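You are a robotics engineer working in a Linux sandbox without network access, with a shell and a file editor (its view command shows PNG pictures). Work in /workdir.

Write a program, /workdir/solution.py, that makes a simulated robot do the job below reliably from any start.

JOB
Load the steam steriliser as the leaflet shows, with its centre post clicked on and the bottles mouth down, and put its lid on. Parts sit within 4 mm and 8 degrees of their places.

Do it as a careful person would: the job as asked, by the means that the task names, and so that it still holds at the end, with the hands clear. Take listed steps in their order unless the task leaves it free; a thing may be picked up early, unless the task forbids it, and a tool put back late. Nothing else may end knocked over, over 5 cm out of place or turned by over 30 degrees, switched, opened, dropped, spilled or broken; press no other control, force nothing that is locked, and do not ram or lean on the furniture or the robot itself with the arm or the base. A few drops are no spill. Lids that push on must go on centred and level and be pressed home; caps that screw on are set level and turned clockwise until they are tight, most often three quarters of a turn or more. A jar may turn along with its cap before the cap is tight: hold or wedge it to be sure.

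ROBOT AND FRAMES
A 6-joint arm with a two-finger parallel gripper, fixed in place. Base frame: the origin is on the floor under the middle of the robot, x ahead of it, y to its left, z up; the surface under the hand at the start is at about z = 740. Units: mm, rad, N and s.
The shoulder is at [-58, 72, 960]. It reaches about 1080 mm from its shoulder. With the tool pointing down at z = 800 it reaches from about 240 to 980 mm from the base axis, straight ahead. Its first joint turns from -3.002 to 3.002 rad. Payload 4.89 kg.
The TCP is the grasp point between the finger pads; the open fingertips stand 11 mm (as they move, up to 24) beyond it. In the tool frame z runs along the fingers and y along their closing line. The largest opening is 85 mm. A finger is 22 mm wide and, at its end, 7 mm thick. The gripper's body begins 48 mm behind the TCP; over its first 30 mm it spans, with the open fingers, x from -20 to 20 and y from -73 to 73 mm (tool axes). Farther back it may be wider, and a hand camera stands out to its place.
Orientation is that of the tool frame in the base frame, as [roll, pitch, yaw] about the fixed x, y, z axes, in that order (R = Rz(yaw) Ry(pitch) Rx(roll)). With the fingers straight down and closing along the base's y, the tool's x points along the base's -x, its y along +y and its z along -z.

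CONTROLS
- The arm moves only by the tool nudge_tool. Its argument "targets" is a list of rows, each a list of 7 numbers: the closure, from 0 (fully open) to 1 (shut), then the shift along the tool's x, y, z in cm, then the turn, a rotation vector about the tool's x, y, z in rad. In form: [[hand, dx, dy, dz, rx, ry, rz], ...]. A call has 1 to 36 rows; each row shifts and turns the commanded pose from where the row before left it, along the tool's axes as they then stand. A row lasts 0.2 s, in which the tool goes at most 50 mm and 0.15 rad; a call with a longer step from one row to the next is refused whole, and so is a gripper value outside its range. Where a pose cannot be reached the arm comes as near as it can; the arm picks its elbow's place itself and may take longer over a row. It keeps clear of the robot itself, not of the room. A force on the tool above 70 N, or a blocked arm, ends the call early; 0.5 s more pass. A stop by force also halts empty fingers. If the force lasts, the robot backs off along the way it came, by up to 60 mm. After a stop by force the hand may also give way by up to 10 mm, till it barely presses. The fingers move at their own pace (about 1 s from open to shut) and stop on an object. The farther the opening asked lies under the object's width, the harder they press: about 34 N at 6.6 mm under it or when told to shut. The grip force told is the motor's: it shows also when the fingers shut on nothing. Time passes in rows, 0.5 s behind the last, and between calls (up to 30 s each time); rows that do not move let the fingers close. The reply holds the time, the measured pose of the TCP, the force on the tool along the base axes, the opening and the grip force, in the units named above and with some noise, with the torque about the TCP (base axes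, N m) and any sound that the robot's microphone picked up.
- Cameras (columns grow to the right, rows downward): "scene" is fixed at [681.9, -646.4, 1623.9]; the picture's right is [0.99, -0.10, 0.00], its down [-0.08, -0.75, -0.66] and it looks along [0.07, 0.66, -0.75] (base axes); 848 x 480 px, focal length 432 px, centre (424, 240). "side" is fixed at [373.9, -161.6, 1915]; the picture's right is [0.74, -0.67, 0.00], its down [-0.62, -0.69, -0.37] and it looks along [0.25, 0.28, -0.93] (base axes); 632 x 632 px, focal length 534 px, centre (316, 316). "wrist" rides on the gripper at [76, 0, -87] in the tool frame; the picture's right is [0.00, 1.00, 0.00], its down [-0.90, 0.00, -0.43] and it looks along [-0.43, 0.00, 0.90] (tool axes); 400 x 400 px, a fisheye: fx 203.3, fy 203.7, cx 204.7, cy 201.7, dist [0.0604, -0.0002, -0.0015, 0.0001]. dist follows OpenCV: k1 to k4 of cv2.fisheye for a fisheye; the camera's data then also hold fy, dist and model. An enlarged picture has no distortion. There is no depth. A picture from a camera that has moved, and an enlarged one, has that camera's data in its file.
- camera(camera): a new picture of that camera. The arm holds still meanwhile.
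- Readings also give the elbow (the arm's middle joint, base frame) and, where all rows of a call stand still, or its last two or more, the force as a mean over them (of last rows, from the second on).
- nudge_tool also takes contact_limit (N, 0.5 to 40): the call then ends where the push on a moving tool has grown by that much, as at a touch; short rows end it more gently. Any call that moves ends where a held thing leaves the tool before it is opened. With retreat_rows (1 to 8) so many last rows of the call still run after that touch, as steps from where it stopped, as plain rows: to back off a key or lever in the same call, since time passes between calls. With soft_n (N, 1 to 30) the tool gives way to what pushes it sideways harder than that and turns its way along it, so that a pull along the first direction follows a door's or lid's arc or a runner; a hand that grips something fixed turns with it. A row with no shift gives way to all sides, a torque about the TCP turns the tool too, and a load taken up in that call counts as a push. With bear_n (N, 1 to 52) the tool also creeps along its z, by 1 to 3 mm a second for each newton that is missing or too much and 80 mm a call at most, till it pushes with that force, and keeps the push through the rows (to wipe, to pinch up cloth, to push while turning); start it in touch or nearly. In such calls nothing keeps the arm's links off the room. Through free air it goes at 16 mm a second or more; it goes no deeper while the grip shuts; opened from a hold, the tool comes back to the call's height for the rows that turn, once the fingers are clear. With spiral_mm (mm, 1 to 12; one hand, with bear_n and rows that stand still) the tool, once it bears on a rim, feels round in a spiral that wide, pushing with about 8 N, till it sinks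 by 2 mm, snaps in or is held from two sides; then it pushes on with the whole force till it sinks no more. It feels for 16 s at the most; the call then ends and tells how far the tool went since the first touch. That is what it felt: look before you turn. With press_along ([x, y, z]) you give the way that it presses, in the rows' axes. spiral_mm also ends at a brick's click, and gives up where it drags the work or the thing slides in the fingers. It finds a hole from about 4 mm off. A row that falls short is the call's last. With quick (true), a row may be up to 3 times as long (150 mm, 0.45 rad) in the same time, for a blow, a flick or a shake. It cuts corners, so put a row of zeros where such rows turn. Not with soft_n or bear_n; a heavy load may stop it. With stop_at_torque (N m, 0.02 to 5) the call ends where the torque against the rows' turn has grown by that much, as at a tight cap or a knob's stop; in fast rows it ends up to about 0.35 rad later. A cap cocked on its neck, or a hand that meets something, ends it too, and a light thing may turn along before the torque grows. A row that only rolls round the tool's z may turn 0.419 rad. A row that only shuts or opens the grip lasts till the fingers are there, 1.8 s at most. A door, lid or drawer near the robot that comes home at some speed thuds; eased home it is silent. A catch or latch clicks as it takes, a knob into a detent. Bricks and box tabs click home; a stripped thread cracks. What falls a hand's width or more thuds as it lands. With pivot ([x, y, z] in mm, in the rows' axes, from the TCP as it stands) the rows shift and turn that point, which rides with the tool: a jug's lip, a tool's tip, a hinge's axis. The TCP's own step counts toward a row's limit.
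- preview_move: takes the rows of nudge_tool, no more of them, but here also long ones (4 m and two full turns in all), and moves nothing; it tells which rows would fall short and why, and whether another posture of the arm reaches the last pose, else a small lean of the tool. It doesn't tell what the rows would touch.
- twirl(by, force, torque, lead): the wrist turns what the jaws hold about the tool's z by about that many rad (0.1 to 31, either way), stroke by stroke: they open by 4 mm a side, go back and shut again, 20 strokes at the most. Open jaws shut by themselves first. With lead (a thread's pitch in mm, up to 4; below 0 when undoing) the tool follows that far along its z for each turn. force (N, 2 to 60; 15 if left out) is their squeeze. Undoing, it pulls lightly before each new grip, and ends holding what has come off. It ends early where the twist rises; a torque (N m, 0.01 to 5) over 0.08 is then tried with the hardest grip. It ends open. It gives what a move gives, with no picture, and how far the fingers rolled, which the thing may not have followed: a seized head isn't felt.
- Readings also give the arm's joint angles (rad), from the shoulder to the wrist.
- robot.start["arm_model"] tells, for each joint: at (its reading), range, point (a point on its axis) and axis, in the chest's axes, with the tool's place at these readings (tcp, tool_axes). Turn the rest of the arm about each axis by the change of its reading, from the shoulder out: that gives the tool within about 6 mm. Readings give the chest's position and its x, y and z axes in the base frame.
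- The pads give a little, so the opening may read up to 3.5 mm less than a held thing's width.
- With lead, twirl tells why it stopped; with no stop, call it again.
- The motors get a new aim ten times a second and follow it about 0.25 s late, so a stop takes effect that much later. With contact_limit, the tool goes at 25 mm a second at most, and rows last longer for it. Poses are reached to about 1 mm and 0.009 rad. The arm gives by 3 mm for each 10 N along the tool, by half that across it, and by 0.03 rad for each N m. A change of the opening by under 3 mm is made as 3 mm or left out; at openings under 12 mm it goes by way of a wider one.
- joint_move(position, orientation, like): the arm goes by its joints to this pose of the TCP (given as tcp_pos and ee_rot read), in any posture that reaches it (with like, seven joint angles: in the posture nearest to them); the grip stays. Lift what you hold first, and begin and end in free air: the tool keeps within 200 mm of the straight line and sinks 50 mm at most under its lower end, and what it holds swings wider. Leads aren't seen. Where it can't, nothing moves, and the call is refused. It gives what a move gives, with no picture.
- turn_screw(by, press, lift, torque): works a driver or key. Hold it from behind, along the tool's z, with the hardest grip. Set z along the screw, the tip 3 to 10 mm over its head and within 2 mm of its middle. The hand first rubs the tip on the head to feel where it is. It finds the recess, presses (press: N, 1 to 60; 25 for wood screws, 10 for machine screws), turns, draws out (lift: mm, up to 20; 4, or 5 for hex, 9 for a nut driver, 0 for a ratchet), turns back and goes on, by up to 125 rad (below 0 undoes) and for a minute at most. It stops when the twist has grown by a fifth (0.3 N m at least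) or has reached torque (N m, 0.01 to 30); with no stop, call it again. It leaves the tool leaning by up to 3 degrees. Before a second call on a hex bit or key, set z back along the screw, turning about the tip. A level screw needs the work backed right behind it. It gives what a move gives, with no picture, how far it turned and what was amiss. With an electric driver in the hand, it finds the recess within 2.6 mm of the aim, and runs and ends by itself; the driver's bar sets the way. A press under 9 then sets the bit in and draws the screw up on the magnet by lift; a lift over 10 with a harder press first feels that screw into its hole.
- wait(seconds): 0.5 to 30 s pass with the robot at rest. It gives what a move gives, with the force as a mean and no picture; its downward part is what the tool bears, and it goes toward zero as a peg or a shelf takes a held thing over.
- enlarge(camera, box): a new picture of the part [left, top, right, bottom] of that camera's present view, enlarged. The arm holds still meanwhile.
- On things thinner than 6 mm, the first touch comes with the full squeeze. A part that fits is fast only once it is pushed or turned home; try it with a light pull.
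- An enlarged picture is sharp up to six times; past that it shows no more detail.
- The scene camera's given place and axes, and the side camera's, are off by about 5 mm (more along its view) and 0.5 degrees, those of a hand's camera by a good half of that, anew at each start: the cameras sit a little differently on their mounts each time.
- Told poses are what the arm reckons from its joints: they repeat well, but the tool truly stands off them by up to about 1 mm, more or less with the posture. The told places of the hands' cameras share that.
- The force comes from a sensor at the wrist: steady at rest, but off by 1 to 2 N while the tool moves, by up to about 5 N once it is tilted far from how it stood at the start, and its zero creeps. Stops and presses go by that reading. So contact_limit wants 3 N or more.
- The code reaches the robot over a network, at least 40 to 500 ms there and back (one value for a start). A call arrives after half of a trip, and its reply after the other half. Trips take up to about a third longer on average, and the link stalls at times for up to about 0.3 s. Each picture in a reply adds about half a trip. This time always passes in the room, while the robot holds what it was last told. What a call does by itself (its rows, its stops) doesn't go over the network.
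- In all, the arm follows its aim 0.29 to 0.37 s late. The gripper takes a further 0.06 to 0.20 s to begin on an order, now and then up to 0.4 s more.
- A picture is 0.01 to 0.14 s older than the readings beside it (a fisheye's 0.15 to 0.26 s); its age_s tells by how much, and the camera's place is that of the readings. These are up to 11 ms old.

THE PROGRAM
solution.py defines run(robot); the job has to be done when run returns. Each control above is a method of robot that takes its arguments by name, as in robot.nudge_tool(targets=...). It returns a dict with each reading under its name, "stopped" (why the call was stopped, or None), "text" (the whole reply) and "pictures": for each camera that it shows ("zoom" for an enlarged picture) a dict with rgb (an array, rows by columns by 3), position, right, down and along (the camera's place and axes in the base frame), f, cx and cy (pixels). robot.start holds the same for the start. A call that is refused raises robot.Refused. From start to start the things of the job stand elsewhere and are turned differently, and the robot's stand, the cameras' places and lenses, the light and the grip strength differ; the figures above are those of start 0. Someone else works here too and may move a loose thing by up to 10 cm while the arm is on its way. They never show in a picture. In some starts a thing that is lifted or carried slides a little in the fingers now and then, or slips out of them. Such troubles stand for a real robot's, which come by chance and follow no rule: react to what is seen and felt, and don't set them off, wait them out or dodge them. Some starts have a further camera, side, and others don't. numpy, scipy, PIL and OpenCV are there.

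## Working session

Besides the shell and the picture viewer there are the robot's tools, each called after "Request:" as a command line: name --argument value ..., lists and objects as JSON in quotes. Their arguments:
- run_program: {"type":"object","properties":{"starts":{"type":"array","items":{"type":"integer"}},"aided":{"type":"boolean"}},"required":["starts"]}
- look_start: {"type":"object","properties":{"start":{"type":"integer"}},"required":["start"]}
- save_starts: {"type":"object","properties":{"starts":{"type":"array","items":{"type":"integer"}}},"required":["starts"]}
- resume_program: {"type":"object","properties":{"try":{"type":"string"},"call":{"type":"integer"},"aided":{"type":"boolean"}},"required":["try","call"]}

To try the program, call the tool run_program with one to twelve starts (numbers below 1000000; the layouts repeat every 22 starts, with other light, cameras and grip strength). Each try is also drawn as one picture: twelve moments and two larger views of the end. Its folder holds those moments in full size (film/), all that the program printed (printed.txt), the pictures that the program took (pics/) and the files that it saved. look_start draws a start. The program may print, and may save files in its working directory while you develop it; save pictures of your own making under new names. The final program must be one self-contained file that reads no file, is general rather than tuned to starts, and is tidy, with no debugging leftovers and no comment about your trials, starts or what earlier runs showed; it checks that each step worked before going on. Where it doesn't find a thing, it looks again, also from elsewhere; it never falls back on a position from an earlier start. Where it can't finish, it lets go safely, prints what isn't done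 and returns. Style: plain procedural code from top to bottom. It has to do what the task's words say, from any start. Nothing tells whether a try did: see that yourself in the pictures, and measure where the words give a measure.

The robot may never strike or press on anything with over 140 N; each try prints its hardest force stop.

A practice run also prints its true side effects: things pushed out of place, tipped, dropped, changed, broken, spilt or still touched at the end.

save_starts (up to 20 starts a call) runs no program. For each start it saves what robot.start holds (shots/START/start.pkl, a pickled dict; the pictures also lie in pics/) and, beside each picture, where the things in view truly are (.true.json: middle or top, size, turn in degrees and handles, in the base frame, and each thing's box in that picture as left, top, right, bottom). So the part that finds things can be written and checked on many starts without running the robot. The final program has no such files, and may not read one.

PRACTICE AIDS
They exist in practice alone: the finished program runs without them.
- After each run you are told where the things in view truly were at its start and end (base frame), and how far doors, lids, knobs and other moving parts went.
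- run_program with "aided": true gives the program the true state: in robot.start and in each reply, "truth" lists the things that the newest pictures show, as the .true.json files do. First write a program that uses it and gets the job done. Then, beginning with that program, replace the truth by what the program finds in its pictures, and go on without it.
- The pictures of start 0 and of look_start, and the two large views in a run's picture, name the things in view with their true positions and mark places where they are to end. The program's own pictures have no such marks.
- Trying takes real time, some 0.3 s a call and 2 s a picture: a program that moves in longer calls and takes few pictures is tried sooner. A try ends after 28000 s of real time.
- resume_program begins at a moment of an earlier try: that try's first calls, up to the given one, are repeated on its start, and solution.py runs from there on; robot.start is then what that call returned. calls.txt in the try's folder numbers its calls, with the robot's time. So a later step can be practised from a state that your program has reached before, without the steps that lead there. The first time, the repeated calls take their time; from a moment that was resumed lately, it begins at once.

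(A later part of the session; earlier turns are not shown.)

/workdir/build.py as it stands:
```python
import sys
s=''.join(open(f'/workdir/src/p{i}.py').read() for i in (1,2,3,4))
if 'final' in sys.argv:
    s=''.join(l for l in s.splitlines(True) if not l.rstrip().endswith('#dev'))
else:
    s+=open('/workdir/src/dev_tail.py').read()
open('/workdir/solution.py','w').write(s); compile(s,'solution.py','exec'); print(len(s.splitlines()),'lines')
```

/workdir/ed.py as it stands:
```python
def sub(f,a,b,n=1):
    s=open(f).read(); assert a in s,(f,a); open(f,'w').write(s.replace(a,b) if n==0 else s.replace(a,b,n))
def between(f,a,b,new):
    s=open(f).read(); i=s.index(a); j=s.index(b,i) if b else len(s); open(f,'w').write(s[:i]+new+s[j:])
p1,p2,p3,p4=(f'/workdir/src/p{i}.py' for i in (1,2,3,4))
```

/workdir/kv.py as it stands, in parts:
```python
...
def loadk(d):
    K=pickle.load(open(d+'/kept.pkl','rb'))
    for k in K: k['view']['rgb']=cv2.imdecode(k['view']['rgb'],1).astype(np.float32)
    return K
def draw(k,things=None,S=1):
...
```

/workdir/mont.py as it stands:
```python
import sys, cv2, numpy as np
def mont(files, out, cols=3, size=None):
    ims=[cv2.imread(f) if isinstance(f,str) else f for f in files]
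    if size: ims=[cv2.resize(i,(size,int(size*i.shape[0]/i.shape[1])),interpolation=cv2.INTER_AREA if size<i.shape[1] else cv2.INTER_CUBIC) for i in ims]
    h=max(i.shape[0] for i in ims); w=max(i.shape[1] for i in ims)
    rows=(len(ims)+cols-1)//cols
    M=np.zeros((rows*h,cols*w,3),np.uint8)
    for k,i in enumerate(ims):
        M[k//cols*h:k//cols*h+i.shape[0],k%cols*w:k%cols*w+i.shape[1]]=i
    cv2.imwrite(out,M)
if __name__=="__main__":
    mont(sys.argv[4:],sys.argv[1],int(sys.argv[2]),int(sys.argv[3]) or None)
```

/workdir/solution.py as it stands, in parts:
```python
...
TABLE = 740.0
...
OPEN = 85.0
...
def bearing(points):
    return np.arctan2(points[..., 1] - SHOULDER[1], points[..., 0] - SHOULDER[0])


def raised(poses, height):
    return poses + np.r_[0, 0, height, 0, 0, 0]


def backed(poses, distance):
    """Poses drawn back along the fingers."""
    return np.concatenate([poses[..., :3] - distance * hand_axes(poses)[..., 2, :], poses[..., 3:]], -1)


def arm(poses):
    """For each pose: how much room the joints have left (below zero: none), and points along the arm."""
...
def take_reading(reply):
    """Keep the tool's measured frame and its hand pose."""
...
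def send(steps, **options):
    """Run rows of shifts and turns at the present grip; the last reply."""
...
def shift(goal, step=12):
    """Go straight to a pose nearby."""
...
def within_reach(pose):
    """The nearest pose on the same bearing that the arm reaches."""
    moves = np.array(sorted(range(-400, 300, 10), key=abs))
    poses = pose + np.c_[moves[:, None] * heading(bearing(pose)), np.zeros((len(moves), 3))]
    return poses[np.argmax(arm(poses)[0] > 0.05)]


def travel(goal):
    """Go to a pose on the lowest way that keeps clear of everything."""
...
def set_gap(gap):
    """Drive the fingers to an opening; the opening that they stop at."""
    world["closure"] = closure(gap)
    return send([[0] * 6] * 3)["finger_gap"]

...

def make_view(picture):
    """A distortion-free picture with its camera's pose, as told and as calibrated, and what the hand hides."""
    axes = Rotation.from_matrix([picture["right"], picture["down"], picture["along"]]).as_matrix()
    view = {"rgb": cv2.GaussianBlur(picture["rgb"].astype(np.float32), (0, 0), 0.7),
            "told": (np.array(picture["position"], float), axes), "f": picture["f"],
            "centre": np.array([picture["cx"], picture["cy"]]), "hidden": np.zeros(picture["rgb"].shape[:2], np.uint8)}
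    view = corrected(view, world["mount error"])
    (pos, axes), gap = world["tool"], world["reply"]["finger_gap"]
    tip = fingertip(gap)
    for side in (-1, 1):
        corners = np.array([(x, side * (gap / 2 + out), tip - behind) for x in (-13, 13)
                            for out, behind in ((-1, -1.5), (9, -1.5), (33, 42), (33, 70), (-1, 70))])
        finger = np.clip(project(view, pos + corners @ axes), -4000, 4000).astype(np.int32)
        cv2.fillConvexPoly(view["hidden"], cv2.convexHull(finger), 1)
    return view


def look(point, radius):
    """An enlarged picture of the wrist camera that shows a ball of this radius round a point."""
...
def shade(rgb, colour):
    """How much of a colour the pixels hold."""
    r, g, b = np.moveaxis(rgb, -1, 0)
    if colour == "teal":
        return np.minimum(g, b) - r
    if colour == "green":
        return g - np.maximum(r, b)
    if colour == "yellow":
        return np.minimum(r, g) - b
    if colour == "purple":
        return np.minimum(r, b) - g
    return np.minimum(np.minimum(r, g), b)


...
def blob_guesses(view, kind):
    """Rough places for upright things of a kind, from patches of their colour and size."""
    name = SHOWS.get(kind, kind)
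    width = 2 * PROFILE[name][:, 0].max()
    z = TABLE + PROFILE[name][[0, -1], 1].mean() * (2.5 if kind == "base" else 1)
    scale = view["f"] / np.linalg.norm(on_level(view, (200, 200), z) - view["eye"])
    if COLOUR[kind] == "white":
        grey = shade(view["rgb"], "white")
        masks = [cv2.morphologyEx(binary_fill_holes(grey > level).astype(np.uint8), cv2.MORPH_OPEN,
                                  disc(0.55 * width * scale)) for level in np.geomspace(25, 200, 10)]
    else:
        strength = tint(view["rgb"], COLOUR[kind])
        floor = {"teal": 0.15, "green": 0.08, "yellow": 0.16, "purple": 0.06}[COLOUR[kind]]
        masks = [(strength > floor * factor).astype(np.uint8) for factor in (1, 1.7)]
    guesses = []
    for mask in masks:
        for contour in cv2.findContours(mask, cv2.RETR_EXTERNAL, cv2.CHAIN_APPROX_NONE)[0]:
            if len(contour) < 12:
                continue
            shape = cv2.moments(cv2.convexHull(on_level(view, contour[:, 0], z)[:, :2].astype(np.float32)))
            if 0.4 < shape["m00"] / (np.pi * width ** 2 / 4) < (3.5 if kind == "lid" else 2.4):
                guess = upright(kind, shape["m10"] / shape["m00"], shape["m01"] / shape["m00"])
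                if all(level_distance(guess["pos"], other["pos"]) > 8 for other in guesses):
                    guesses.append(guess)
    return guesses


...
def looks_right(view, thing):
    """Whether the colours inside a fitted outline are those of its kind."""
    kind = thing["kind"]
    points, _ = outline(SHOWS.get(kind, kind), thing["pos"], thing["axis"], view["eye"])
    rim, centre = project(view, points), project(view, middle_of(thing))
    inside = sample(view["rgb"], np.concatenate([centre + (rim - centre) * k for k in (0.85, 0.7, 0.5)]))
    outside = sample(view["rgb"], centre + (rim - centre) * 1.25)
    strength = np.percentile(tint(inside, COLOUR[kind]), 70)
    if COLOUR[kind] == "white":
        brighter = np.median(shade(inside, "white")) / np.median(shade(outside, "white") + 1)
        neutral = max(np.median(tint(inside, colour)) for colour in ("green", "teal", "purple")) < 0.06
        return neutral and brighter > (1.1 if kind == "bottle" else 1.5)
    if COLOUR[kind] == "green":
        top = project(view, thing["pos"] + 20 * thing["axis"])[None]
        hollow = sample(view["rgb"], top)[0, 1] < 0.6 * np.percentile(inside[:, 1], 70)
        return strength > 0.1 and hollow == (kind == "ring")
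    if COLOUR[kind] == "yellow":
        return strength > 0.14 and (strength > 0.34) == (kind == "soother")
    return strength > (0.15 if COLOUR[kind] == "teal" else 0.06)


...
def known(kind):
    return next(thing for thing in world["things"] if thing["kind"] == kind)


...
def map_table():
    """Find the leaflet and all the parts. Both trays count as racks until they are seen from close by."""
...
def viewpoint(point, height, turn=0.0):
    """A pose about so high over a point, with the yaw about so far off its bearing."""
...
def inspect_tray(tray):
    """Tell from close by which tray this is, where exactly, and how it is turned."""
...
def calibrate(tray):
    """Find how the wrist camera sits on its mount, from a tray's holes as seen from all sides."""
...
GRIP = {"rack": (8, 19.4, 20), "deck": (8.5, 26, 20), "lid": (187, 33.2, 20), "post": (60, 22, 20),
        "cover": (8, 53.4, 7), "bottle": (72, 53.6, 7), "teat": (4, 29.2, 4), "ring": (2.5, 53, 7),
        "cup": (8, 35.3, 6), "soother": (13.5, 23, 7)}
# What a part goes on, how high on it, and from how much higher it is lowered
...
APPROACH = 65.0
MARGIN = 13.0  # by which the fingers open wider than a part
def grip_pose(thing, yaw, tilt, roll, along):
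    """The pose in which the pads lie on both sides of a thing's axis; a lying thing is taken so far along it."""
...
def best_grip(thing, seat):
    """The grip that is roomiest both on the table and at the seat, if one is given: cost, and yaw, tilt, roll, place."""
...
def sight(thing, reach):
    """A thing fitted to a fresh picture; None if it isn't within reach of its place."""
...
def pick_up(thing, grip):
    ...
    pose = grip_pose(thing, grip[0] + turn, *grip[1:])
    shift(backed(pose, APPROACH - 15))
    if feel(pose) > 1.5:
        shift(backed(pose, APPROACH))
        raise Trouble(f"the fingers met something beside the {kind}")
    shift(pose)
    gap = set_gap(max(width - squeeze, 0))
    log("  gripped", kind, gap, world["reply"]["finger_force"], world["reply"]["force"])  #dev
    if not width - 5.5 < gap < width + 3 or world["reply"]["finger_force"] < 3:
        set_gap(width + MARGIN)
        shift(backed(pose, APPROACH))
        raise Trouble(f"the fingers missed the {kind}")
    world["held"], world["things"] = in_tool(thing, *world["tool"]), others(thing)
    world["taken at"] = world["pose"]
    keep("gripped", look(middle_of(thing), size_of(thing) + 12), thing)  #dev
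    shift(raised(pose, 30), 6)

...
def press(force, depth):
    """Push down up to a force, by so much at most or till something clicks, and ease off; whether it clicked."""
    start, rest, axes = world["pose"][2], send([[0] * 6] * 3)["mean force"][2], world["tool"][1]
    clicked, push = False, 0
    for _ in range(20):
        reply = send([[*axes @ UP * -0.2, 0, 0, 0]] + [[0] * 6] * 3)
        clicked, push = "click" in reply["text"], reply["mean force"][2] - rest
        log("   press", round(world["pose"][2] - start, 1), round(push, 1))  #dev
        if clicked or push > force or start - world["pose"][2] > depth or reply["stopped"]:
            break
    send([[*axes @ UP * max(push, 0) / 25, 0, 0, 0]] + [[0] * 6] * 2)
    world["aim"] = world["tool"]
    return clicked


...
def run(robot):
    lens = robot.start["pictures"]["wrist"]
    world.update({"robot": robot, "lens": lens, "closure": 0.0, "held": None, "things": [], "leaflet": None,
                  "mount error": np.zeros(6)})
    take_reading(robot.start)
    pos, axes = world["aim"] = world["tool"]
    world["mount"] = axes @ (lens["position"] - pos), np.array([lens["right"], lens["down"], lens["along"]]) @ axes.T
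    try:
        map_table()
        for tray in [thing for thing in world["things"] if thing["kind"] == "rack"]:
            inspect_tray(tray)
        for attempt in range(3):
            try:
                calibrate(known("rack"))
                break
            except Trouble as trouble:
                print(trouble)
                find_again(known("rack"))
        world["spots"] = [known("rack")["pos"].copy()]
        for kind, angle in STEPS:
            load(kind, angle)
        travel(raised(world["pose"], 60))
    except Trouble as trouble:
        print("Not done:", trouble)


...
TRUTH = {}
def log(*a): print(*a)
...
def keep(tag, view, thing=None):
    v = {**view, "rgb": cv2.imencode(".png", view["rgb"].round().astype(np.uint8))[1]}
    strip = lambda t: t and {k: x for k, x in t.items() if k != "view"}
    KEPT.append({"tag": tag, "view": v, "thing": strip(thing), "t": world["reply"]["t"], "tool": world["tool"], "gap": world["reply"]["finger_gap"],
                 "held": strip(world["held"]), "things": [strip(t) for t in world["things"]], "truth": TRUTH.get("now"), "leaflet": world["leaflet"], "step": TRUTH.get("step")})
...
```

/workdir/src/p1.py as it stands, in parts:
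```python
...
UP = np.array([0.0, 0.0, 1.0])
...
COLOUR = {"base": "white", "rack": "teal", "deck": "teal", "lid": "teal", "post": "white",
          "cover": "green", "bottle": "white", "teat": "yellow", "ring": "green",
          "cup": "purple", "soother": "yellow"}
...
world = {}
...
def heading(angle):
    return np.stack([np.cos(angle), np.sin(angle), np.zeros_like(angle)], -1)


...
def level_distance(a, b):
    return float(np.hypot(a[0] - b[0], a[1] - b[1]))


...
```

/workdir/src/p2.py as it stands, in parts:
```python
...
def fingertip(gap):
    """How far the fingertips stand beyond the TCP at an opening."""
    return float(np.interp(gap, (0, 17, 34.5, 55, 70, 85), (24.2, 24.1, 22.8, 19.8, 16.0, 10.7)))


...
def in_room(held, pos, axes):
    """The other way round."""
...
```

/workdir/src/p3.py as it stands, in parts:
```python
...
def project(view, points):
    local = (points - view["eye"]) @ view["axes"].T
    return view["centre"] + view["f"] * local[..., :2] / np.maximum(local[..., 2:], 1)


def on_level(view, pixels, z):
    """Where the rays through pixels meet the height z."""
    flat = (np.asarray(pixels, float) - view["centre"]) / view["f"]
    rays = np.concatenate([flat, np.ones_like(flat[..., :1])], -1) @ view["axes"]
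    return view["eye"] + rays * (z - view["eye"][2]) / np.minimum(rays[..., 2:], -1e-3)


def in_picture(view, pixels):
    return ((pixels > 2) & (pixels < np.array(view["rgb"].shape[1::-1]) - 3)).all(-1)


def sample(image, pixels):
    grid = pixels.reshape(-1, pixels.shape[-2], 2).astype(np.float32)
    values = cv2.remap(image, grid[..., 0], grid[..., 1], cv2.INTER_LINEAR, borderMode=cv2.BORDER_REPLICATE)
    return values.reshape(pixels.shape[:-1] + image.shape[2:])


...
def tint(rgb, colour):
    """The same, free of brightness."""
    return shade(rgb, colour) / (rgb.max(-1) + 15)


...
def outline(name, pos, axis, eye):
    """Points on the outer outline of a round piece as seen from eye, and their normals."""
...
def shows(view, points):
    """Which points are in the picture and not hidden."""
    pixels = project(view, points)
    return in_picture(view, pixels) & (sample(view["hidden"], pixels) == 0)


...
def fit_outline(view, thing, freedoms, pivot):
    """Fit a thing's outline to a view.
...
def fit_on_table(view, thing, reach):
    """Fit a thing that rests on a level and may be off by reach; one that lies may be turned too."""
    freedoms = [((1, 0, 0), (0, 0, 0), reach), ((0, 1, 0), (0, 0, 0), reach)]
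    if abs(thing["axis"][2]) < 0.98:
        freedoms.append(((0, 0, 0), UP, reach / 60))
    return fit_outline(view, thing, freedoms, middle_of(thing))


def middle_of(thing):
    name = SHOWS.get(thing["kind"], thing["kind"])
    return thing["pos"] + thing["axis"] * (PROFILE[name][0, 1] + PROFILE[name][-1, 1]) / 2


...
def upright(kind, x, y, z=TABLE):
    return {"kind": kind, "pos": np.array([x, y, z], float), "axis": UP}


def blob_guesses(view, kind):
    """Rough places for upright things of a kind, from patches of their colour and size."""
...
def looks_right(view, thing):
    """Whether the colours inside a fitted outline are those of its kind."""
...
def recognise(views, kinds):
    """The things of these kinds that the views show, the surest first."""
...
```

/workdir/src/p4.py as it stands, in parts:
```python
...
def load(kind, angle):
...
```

View /workdir/start0/pics/000_scene.png

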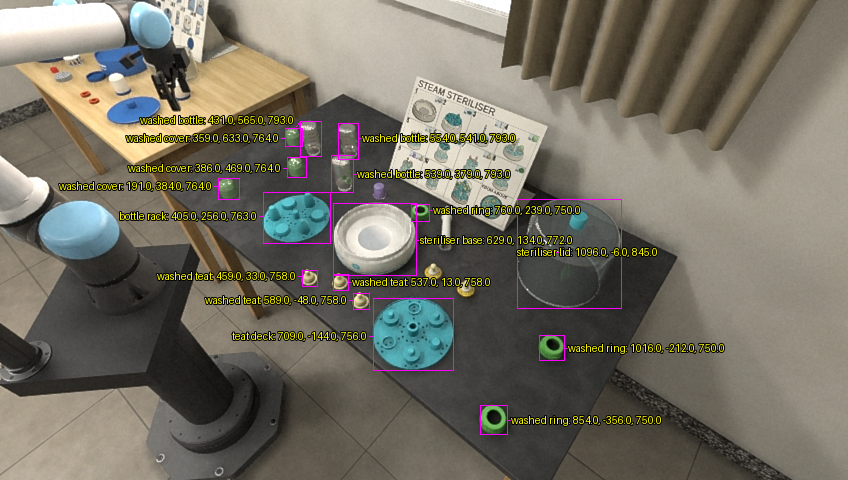

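```bash
cd /workdir && for s in 3 6; do echo "== $s"; grep -n -A26 "^post" runs/010_start$s/log.txt | cut -c1-130 | grep -v "truth-err" | head -48; done; echo; grep -B12 -A4 "short -4" runs/010_start3/log.txt | cut -c1-130 | tail -36
```

```text
== 3
18:post None cost 0.6 [ 0.32 -0.3   0.   68.  ] 192.0
19-  sight post [-0.3  0.   0. ] 0.97 1.0
20-  gripped post 21.6 42.9 [0.6, -0.1, 0.2]
21-  held post [1.  1.1 0. ] 0.0 0.7 0.69
22-  held post [ 1.3  0.2 -0.1] 14.0 0.3 0.69
23-  held post [0.2 0.6 0. ] 0.0 0.28 0.7
24-  held post [ 2.8  0.1 -1.6] 50.0 0.2 0.7
25-  carrier [1.  0.4 0. ] -0.006 8
26-  short 21.2 [-0.62 -0.21 21.15 -0.   -0.    0.  ]
27-   press -2.0 0.2
28-   press -3.9 0.6
29-   press -5.7 0.7
30-  sight post [-1.5  0.6  0. ] 0.48 1.0
31-  placed post [-0.5 -0.3  0. ]
32-   press -0.1 3.6
33-   press -0.3 7.5
34-   press -0.4 11.8
35-   press -0.6 15.2
36-  NOTE 266.9 None | heard: snap
37-   press -1.4 18.2
38-   press -1.4 21.9
39-   press -1.4 26.0
40-   press -1.4 30.2
41-   press -1.5 34.2
42-   press -1.5 38.4
43-   press -1.5 42.6
44-   press -1.5 46.8
== 6
17:post None cost 0.0 [ 2.07  0.75  0.   68.  ] 180.4
18-  sight post [0.1 0.1 0. ] 0.84 1.0
19-  gripped post 22.1 37.7 [-1.1, 0.0, 0.6]
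20-  held post [-0.1 -0.3 -0. ] 0.0 0.1 0.65
21-  held post [ 0.   0.1 -5. ] -94.0 0.45 0.51
22-  held post [-0.  -0.3 -0. ] 0.0 0.03 0.67
23-  held post [-0.2  0.2 -4.5] -110.0 0.28 0.55
24-  carrier [-0.  -0.2  0. ] -0.003 5
25-  short 11.3 [-0.22  0.22 11.28  0.    0.    0.  ]
26-   press 0.0 5.9
27-   press -0.4 11.5
28-   press -0.8 15.1
29-   press -1.2 20.1
30-   press -1.3 23.4
31-  sight post [-0.9 -0.7  0. ] 0.74 1.0
32-  placed post [-1.3 -0.5  0. ]
33-   press -0.1 3.9
34-   press -0.2 8.3
35-   press -0.3 12.6
36-  NOTE 259.5 None | heard: snap
37-   press -1.2 15.6
38-   press -1.2 19.9
39-   press -1.2 24.4
40-   press -1.2 28.9
41-   press -1.2 33.2
42-   press -1.3 37.1
43-   press -1.3 42.1

  carrier [-0.1 -0.8  0. ] -0.016 16
  short -1.0 [-0.65 -0.42 -1.1  -0.    0.    0.  ]
  sight soother [0.7 1.1 0. ] 0.99 1.0
  placed soother [0.1 0.8 0. ]
soother 150 cost 0.9 [0.14 0.3  0.   0.  ] 1051.7
  sight soother [0.6 0.4 0. ] 0.87 1.0
  gripped soother 22.8 24.5 [-0.5, 0.5, 0.9]
  held soother [-0.6  0.3  0. ] 0.0 0.59 0.67
  held soother [-0.2  0.2 -0.1] 17.0 0.61 0.68
  held soother [-0.4  0.2  0. ] 0.0 0.58 0.67
  held soother [ 0.1  0.1 -0.3] 17.0 0.59 0.68
  carrier [-0.5 -0.4  0. ] 0.007 10
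  short -4.0 [ 0.59 -0.68 -1.3   0.    0.   -0.  ]
miss [-0.381  0.721 -2.797  0.     0.     0.   ]
  sight soother [ 0.3 -0.3  0. ] 0.93 1.0
  placed soother [ 0.9 -1.   0. ]
lid None cost 2.8 [-0.01  0.9   0.    0.  ] 1099.4
```

```bash
cd /workdir && grep -H "LOST\|found again\|^missing" runs/010_start*/log.txt runs/009*/log.txt | sed 's/runs.0//; s/log.txt//; s/(array.*//' | cut -c1-120; python3 - <<'E'
import pickle
K=pickle.load(open('/workdir/runs/010_start5/kept.pkl','rb'))
t=[k for k in K if k['truth']][-1]['truth']
for x in t[:3]+[x for x in t if 'bottle' in x['name']]: print({k:v for k,v in x.items() if k!='box'})
E
```

```text
10_start0/:missing [] 
10_start0/:found again teat [458.  34. 740.] [429. 102. 740.]
10_start10/:missing ['ring'] 
10_start10/:missing [] 
10_start2/:missing ['ring', 'cup', 'soother'] 
10_start2/:missing ['cup'] 
10_start2/:missing ['cup'] 
10_start3/:missing [] 
10_start3/:found again cover [307. 556. 740.] [397. 578. 740.]
10_start4/:missing [] 
10_start5/:missing [] 
10_start5/:LOST? [356. 269. 845.] 0.0 28.7
10_start5/:found again rack [356. 269. 740.] [341. 269. 740.]
10_start5/:LOST? [466. 624. 932.] 46.8 0.0
10_start5/:found again bottle [466. 624. 740.] [394. 703. 740.]
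10_start6/:missing [] 
10_start6/:LOST? [603. 389. 975.] 46.8 0.1
10_start6/:found again bottle [603. 389. 740.] [395. 656. 740.]
10_start6/:found again bottle [395. 656. 740.] [464. 446. 740.]
10_start6/:found again bottle [464. 446. 740.] [440. 458. 740.]
10_start6/:found again bottle [440. 458. 740.] [441. 458. 740.]
10_start6/:found again bottle [441. 458. 740.] [465. 449. 740.]
10_start7/:missing [] 
10_start8/:missing ['cover'] 
10_start8/:missing [] 
10_start8/:found again teat [549.  91. 740.] [581.  53. 740.]
10_start9/:missing ['ring'] 
10_start9/:missing [] 
10_start9/:LOST? [418. 205. 769.] 0.0 21.7
10_start9/:found again rack [418. 205. 740.] [419. 206. 740.]
{'name': 'steriliser base', 'centre': [594.0, 170.0, 772.0], 'size': [216.0, 216.0, 64.0], 'yaw': -45.0, 'tilt': 0, 'foot_top_z': [740.0, 804.0]}
{'name': 'bottle rack', 'centre': [593.0, 170.0, 813.0], 'size': [187.0, 187.0, 46.0], 'yaw': -62.0, 'tilt': 0, 'foot_top_z': [790.0, 836.0]}
{'name': 'teat deck', 'centre': [742.0, -108.0, 756.0], 'size': [184.0, 184.0, 32.0], 'yaw': 63.0, 'tilt': 0, 'foot_top_z': [740.0, 772.0]}
{'name': 'bottle rack', 'centre': [593.0, 170.0, 813.0], 'size': [187.0, 187.0, 46.0], 'yaw': -62.0, 'tilt': 0, 'foot_top_z': [790.0, 836.0]}
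{'name': 'washed bottle', 'centre': [590.0, 108.0, 847.0], 'size': [54.0, 54.0, 106.0], 'yaw': 153.0, 'tilt': 180, 'foot_top_z': [794.0, 900.0]}
{'name': 'washed bottle', 'centre': [541.0, 201.0, 847.0], 'size': [54.0, 54.0, 106.0], 'yaw': 156.0, 'tilt': 180, 'foot_top_z': [794.0, 900.0]}
{'name': 'washed bottle', 'centre': [441.0, 737.0, 766.0], 'size': [54.0, 54.0, 106.0], 'yaw': 66.0, 'tilt': 90, 'foot_top_z': [729.0, 804.0]}grep: runs/009*/log.txt: No such file or directory
```

```bash
cd /workdir && python3 - <<'E'
import sys
sys.argv=['x']
exec(open('kv.py').read().split("if __name__")[0])
ims=[]
for s in (3,6):
    K=loadk(f'runs/010_start{s}')
    for k in K:
        if k['tag'] in('gripped','held') and k['thing']['kind']=='post': ims.append(draw(k))
for s in (7,):
    K=loadk(f'runs/010_start{s}')
    for k in K:
        if k['tag'] in('gripped','held') and k['thing']['kind']=='post': ims.append(draw(k))
print(len(ims))
mont(ims,'tmp/s.png',4,400)
E
```

```text
10
```

View /workdir/tmp/s.png

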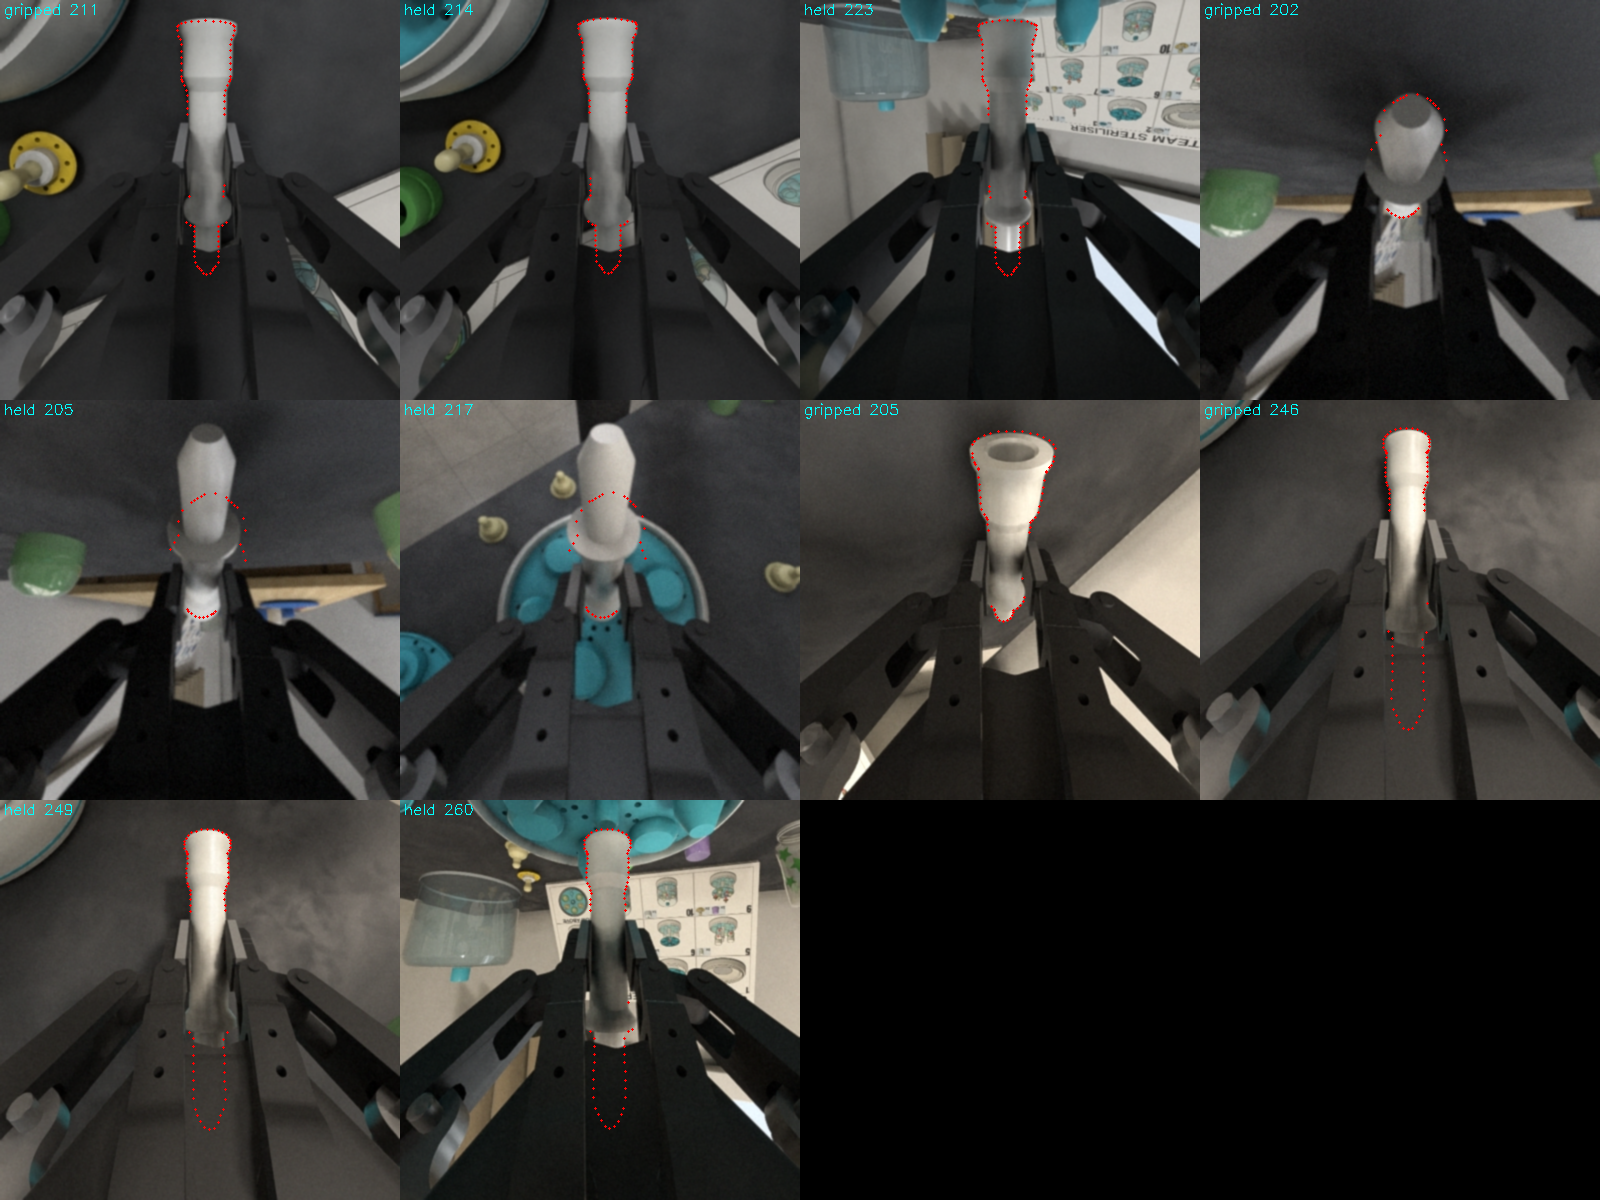

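```bash
cd /workdir && cat > t13.py <<'E'
import sys
sys.argv=['x']
exec(open('kv.py').read().split("if __name__")[0])
K=loadk('runs/010_start6'); ims=[]
for k in K:
    if k['tag'] in('held',) and k['thing']['kind']=='post':
        pos,axes=k['tool']; th=in_room(k['held'],pos,axes); v=k['view']; v['hidden'][:]=0
        pads=pos+axes[2]*(fingertip(k['gap'])-8); still=np.zeros(3); res=[]
        for dx,dz,a in itertools.product((-8,0,8),(-8,0,8,16),(-0.4,-0.2,0,0.2,0.4)):
            R=Rotation.from_rotvec(a*axes[1]); t={**th,'pos':pads+R.apply(th['pos']-pads)+dx*axes[0]+dz*axes[2],'axis':R.apply(th['axis'])}
            f=fit_outline(v,t,[(axes[0],still,5),(axes[2],still,5),(still,axes[1],0.12),(axes[1],still,1)],pads)
            res.append(f)
        res.sort(key=lambda f:-f['support'])
        for f in res[:4]: print(round(f['support'],2),'at grip',(axes@(f['pos']+68*f['axis']-th['pos']-68*th['axis'])).round(1),'turn',(np.cross(th['axis'],f['axis'])@axes[1]).round(3),'foot room',(f['pos']-th['pos']).round(1))
        print('down',axes@-UP, 'axis',axes@th['axis'])
        ims.append(draw(k,[res[0]]))
mont(ims,'tmp/s.png',2,500)
E
python3 t13.py
```

```text
0.49 at grip [-7.  -0.1 17.2] turn -0.178 foot room [-7.4 13.8  4.3]
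0.4 at grip [ 1.7 -0.1  9.3] turn -0.2 foot room [-1.6  3.1  5.6]
0.39 at grip [-1.8 -0.1  0.6] turn -0.369 foot room [ 1.6 -2.9 25.8]
0.39 at grip [-1.2  0.2 14.9] turn -0.194 foot room [-4.8  8.4  3.1]
down [0.67944063 0.00557091 0.73370934] axis [ 0.7398041   0.00046515 -0.67282218]
0.43 at grip [-6.7 -0.2 17.1] turn -0.173 foot room [  3.7   0.2 -15.4]
0.37 at grip [ 2.6 -0.1  9.3] turn -0.197 foot room [ 4.7  0.4 -3. ]
0.36 at grip [ 5.1 -0.2  8.4] turn -0.185 foot room [ 3.   0.1 -0.7]
0.36 at grip [-7.3  0.   8.6] turn 0.176 foot room [-13.3  -1.3 -10.2]
down [-0.73725613 -0.0004004   0.67561324] axis [ 0.7398041   0.00046515 -0.67282218]
```

View /workdir/tmp/s.png

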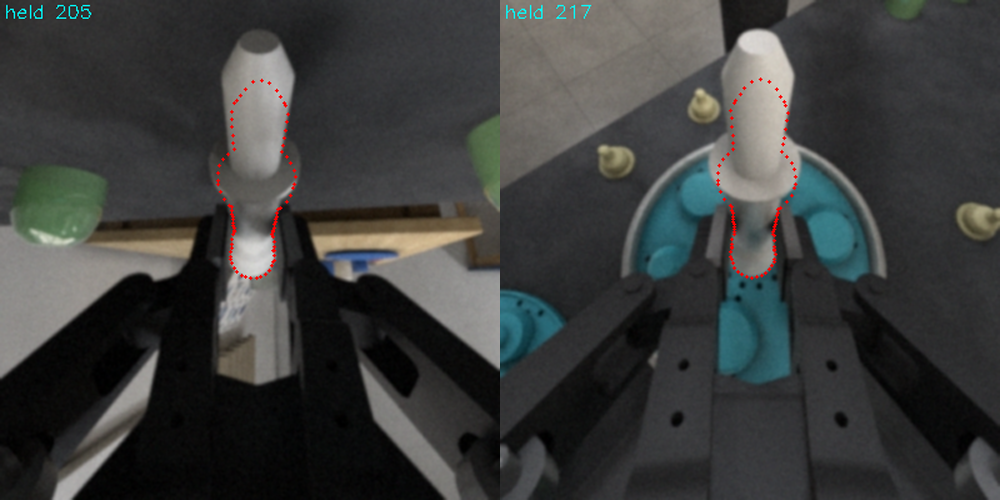

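```bash
cd /workdir && cat > t14.py <<'E'
import sys
sys.argv=['x']
exec(open('kv.py').read().split("if __name__")[0])
world['leaflet']=None
ims=[]
for s in (2,8,9,10):
    K=[k for k in loadk(f'runs/010_start{s}') if k['tag']=='survey']
    V=[k['view'] for k in K]
    allpx=np.concatenate([v['rgb'].reshape(-1,3)[::7] for v in V[:12]])
    print(s,len(V),'median',np.median(allpx,0),'ratio',np.median((allpx+2)/(allpx[:,1:2]+2),0).round(3))
    if s==2:
        for i,v in enumerate(V):
            t=tint(v['rgb'],'purple'); t=cv2.blur(t,(5,5)); y,x=np.unravel_index(t.argmax(),t.shape)
            g=blob_guesses(v,'cup')
            if t.max()>0.06: print(i,round(float(t.max()),3),v['rgb'][y,x].round(),on_level(v,(x,y),760).round(),[(q['pos'].round(),round(fit_on_table(v,q,15)['support'],2),looks_right(v,fit_on_table(v,q,15))) for q in g]); ims.append(draw(K[i],[fit_on_table(v,q,15) for q in g] or [None]))
    else:
        kind={8:'cover',9:'ring',10:'ring'}[s]
        truth={}
        for k in K:
            for x in k['truth'] or []:
                if x['name'].endswith(kind): truth[tuple(x['centre'])]=x
        found=recognise(V[:12],[kind])
        for c in truth:
            if min(level_distance(c,f['pos']) for f in found)>20:
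                print(' missed',c,np.linalg.norm(c[:2]).round())
                for i,v in enumerate(V[:12]):
                    p=project(v,np.array(c))
                    if in_picture(v,p):
                        f=fit_on_table(v,upright(kind,*c[:2]),15)
                        print('  ',i,p.round(),round(f['support'],2),round(f['seen'],2),looks_right(v,f),min([level_distance(c,g['pos']) for g in blob_guesses(v,kind)]+[999]).__round__())
                        ims.append(draw(K[i],[f]))
mont(ims[:16],'tmp/s.png',4,400)
E
python3 t14.py
```

```text
2 32 median [105. 114. 107.] ratio [0.961 1.    0.958]
0 0.061 [139. 126. 179.] [550. 343. 760.] []
13 0.067 [113. 100. 146.] [545. 359. 760.] []
19 0.063 [122. 109. 155.] [555. 337. 760.] []
20 0.065 [110.  99. 143.] [545. 354. 760.] []
8 22 median [81. 81. 74.] ratio [1.021 1.    0.931]
 missed (310.0, 669.0, 764.0) 737.0
   2 [352. 309.] 1.0 0.42 True 6
9 22 median [93. 96. 90.] ratio [1.042 1.    0.95 ]
 missed (922.0, -282.0, 750.0) 964.0
   6 [  4. 290.] 0.99 0.54 True 11
10 22 median [68. 74. 68.] ratio [1.02  1.    0.929]
 missed (786.0, -389.0, 750.0) 877.0
```

View /workdir/tmp/s.png

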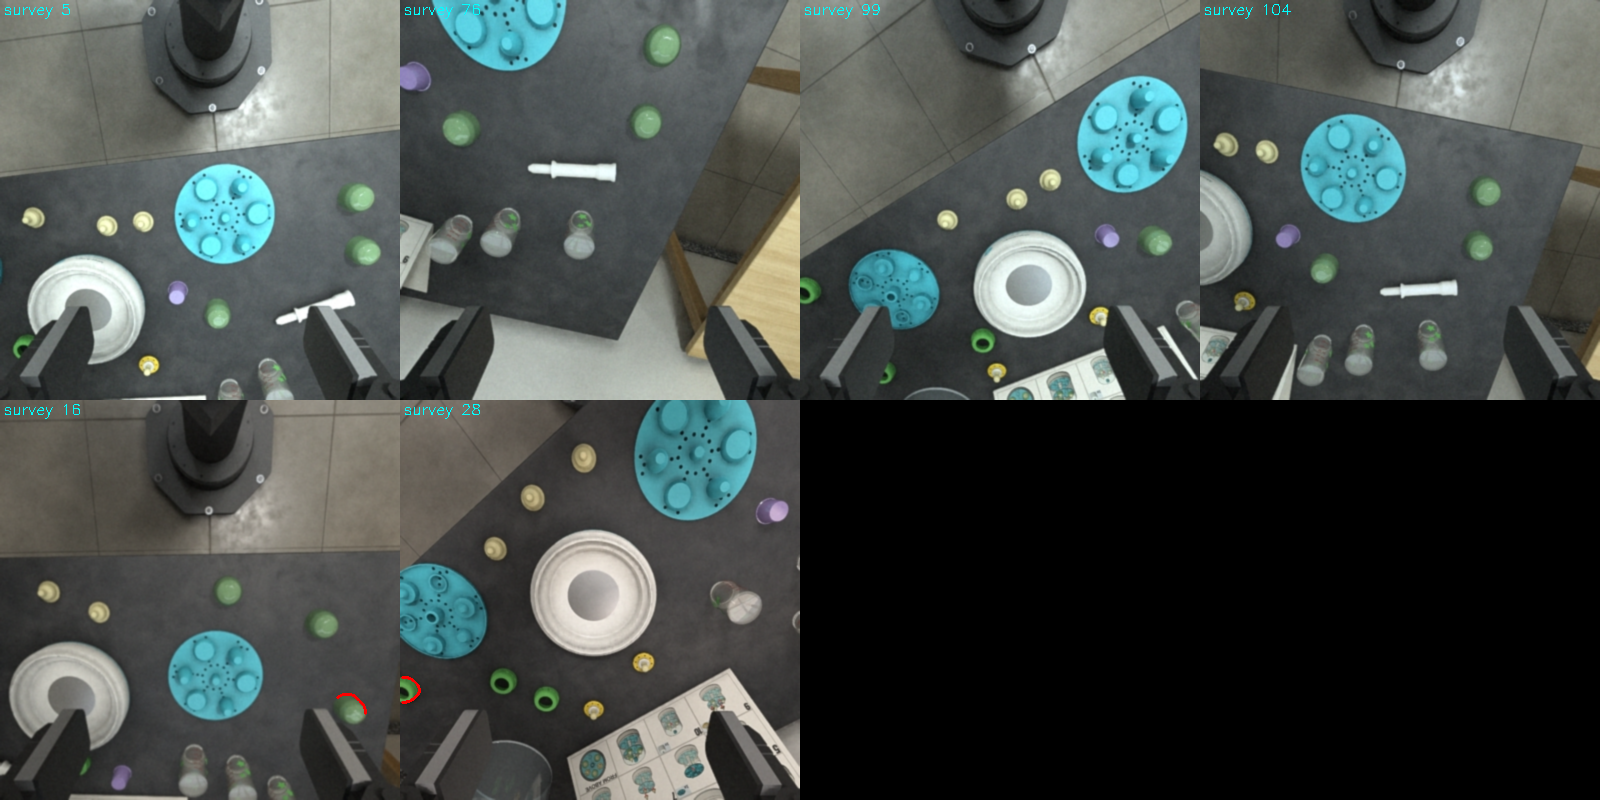

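```bash
cd /workdir && ls shots | tr '\n' ' ' && cat > t15.py <<'E'
import sys,glob
sys.argv=['x']
exec(open('kv.py').read().split("if __name__")[0])
world['leaflet']=None
def purple(rgb):
    r,g,b=np.moveaxis(rgb,-1,0); return np.minimum(r+0.3*b-1.3*g,b-g)/(rgb.max(-1)+15)
for d in sorted(glob.glob('runs/010*'))+['runs/009_start1']:
    K=loadk(d); V=[k['view'] for k in K if k['tag']=='survey'][:12]
    things=[k for k in K if k['tag']=='tray'][0]['things']
    base=[t for t in things if t['kind']=='base'][0]
    px=[]
    for v in V:
        P=base['pos']+np.array([85*heading(a)+50*UP for a in np.linspace(0,6.28,30)])
        s=shows(v,P)
        if s.any(): px.append(sample(v['rgb'],project(v,P[s])))
    px=np.concatenate(px); wb=np.median(px/px[:,1:2],0)
    allpx=np.concatenate([v['rgb'].reshape(-1,3)[::7] for v in V]); gw=np.median((allpx+2)/(allpx[:,1:2]+2),0)
    row=[]
    for kind in ('cover','ring','teat','soother','cup'):
        for g in (np.ones(3),gw):
            vals=[]
            for t in things:
                if t['kind']!=kind: continue
                for v in V:
                    if not shows(v,middle_of(t)[None])[0]: continue
                    pts,_=outline(kind,t['pos'],t['axis'],v['eye'])
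                    if shows(v,pts).mean()<0.9: continue
                    rim,c=project(v,pts),project(v,middle_of(t))
                    ins=sample(v['rgb'],np.concatenate([c+(rim-c)*k for k in (0.85,0.7,0.5)]))/g
                    vals.append(np.percentile(purple(ins) if kind=='cup' else tint(ins,COLOUR[kind]),70))
            row.append('%.2f-%.2f'%(min(vals),max(vals)) if vals else '    -    ')
        row.append('|')
    print(d[-7:],wb[[0,2]].round(2),gw[[0,2]].round(2),*row)
E
python3 t15.py; python3 - <<'E'
import pickle,glob,numpy as np
for f in sorted(glob.glob('/workdir/shots/*/start.pkl'),key=lambda f:int(f.split('/')[-2])):
    p=pickle.load(open(f,'rb'))['pictures']['wrist']['rgb'].reshape(-1,3).astype(float); p=p[p[:,1]>40]
    print(f.split('/')[-2],np.median(p/p[:,1:2],0)[[0,2]].round(2),end='; ')
E
```

```text
0 1 10 11 12 13 14 15 16 17 18 19 2 20 21 3 4 5 6 7 8 9 _start0 [1.04 0.92] [1.05 0.92] 0.15-0.16 0.18-0.20 | 0.34-0.37 0.36-0.39 | 0.25-0.26 0.20-0.22 | 0.45-0.51 0.43-0.51 | 0.18-0.20 0.15-0.18 |
start10 [1.01 0.93] [1.02 0.93] 0.18-0.19 0.19-0.20 | 0.37-0.38 0.38-0.39 | 0.24-0.25 0.20-0.20 | 0.40-0.52 0.38-0.51 | 0.16-0.18 0.15-0.17 |
_start2 [0.95 0.97] [0.96 0.96] 0.22-0.23 0.19-0.20 | 0.41-0.41 0.39-0.39 | 0.19-0.20 0.17-0.19 | 0.43-0.52 0.39-0.49 |     -         -     |
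_start3 [1.   0.98] [1.   0.98] 0.19-0.20 0.19-0.20 | 0.37-0.39 0.37-0.39 | 0.21-0.22 0.19-0.20 | 0.40-0.50 0.39-0.49 | 0.17-0.17 0.17-0.18 |
_start4 [1.02 0.97] [1.02 0.97] 0.18-0.18 0.19-0.20 | 0.37-0.38 0.38-0.39 | 0.21-0.22 0.19-0.21 | 0.41-0.49 0.41-0.49 | 0.18-0.19 0.17-0.18 |
_start5 [1.06 0.9 ] [1.06 0.89] 0.14-0.16 0.19-0.20 | 0.34-0.36 0.37-0.39 | 0.25-0.27 0.19-0.22 | 0.44-0.50 0.43-0.49 | 0.14-0.19 0.14-0.16 |
_start6 [1.01 0.98] [1.01 0.99] 0.18-0.19 0.18-0.20 | 0.36-0.39 0.36-0.39 | 0.20-0.22 0.20-0.22 | 0.43-0.47 0.43-0.47 | 0.15-0.18 0.15-0.18 |
_start7 [1.04 0.92] [1.06 0.9 ] 0.16-0.16 0.19-0.20 | 0.34-0.36 0.37-0.40 | 0.24-0.26 0.18-0.21 | 0.45-0.49 0.43-0.49 | 0.19-0.21 0.16-0.17 |
_start8 [1.01 0.95] [1.02 0.93] 0.18-0.19 0.19-0.20 | 0.34-0.38 0.35-0.39 | 0.22-0.23 0.18-0.19 | 0.41-0.49 0.39-0.48 | 0.16-0.18 0.16-0.17 |
_start9 [1.04 0.95] [1.04 0.95] 0.16-0.17 0.19-0.20 | 0.36-0.37 0.39-0.39 | 0.22-0.24 0.20-0.21 | 0.42-0.51 0.42-0.51 | 0.18-0.19 0.15-0.16 |
_start1 [1.05 0.91] [1.05 0.91] 0.15-0.16 0.18-0.20 | 0.34-0.36 0.37-0.39 | 0.24-0.26 0.20-0.22 | 0.43-0.51 0.41-0.51 | 0.13-0.20 0.12-0.17 |
0 [1.06 0.9 ]; 1 [1.05 0.92]; 2 [0.96 0.96]; 3 [1. 1.]; 4 [1.04 0.95]; 5 [1.07 0.9 ]; 6 [1. 1.]; 7 [1.08 0.88]; 8 [1.03 0.91]; 9 [1.05 0.94]; 10 [1.02 0.93]; 11 [1.03 0.9 ]; 12 [1.03 0.95]; 13 [1.07 0.9 ]; 14 [1.01 0.91]; 15 [1.06 0.94]; 16 [1.08 0.9 ]; 17 [0.98 1.04]; 18 [1.   0.95]; 19 [1.09 0.91]; 20 [1.03 0.94]; 21 [1.11 0.89]; 
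```

```bash
cd /workdir && cp -r src src_bak1 && python3 - <<'E'
from ed import *
sub(p3,'cv2.GaussianBlur(picture["rgb"].astype(np.float32), (0, 0), 0.7)','cv2.GaussianBlur(picture["rgb"] / world["cast"], (0, 0), 0.7)')
sub(p3,'def make_view(picture):','''def colour_cast(rgb):
    """The colour of the light, from the nearly grey pixels of a picture."""
    pixels = rgb[rgb[..., 1] > 40].astype(np.float32)
    ratios = pixels / pixels[:, 1:2]
    return np.median(ratios[np.abs(ratios - 1).max(1) < 0.22], 0)


def make_view(picture):''')
sub(p3,'return np.minimum(r, b) - g','return np.minimum(r + 0.3 * (b - g), b) - g')
sub(p3,'{"teal": 0.15, "green": 0.08, "yellow": 0.16, "purple": 0.06}','{"teal": 0.15, "green": 0.09, "yellow": 0.11, "purple": 0.07}')
sub(p3,'return strength > 0.14 and (strength > 0.34) == (kind == "soother")','return strength > 0.12 and (strength > 0.3) == (kind == "soother")')
sub(p4,'"mount error": np.zeros(6)})','"mount error": np.zeros(6), "cast": colour_cast(lens["rgb"])})')
sub(p4,'''"cover": (8, 53.4, 7), "bottle": (72, 53.6, 7), "teat": (4, 29.2, 4), "ring": (2.5, 53, 7),
        "cup": (8, 35.3, 6), "soother": (13.5, 23, 7)}''','''"cover": (8, 53.4, 8), "bottle": (72, 53.6, 8), "teat": (4, 29.2, 8), "ring": (2.5, 53, 12),
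        "cup": (8, 35.3, 8), "soother": (13.5, 23, 11)}''')
sub(p4,'''    if not width - 5.5 < gap < width + 3 or world["reply"]["finger_force"] < 3:''','''    if not width - 9 < gap < width + 3 or world["reply"]["finger_force"] < 1.5:''')
sub(p4,'"click" in reply["text"]','"snap" in reply["text"] or "click" in reply["text"]')
sub(p2,'return send([[0] * 6] * 3)["finger_gap"]','return send([[0] * 6] * 5)["finger_gap"]')
E
cat > src/drop_tail.py <<'E'

def _run(robot):
    lens = robot.start["pictures"]["wrist"]
    world.update({"robot": robot, "lens": lens, "closure": 0.0, "held": None, "things": [], "leaflet": None,
                  "mount error": np.zeros(6), "cast": colour_cast(lens["rgb"])})
    take_reading(robot.start)
    pos, axes = world["aim"] = world["tool"]
    world["mount"] = axes @ (lens["position"] - pos), np.array([lens["right"], lens["down"], lens["along"]]) @ axes.T
    map_table()
    for tray in [thing for thing in world["things"] if thing["kind"] == "rack"]:
        inspect_tray(tray)
    calibrate(known("rack"))
    rng = np.random.default_rng(int(pos[0] * 10))
    for thing in [t for t in world["things"] if t["kind"] in ("cover", "bottle", "teat", "ring", "cup", "soother")][::-1]:
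        kind = thing["kind"]
        try:
            grip = best_grip(thing, None)[1]
            if grip is None: continue
            set_gap(GRIP[kind][1] + MARGIN)
            travel(backed(grip_pose(thing, *grip), APPROACH))
            if not sight(thing, 8): continue
            pick_up(thing, grip)
            h, tilt = rng.uniform(100, 220), rng.choice([0, 0.3, 0.8])
            p = within_reach(raised(world["pose"], h - 30)); shift(p, 30)
            p2 = p.copy(); p2[4] -= tilt
            if arm(p2[None])[0][0] > 0: shift(p2, 30)
            else: tilt = 0
            at = in_room(world["held"], *world["tool"])["pos"]
            ax = world["tool"][1]; d = ax @ heading(bearing(at) + rng.choice([-1.57, 1.57])) * 2.5
            c = world["closure"]
            r = take_reading(robot.nudge_tool(targets=[[c, *(-d), 0, 0, 0]] * 2 + [[c, 0, 0, 0, 0, 0, 0]] * 2 + [[c, *d, 0, 0, 0]] + [[0.0, *d, 0, 0, 0]] * 3 + [[0.0] + [0] * 6] * 5))
            world.update(aim=world["tool"], closure=0.0, held=None)
            log("DROP", kind, round(h), tilt, at.round(), world["reply"]["t"])
            TRUTH["step"] = (kind, at, h, tilt)
            spot = np.r_[at[:2], TABLE]
            for turn, back in ((0, 60), (1.9, 0), (-1.9, 0)):
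                travel(viewpoint(spot - back * heading(bearing(spot)), 260, turn))
                keep("search", look(spot, 190))
            for x in TRUTH.get("now") or []:
                if x["name"].endswith(kind) and level_distance(x["centre"], at) < 300: log("   lands", round(level_distance(x["centre"], at)), x["centre"], x["tilt"])
        except Trouble as trouble:
            log("trouble", trouble)
            world["held"] = None; set_gap(OPEN); shift(within_reach(raised(world["pose"], 60)))
E
python3 build.py && cat src/drop_tail.py >> solution.py
```

```text
1369 lines
```

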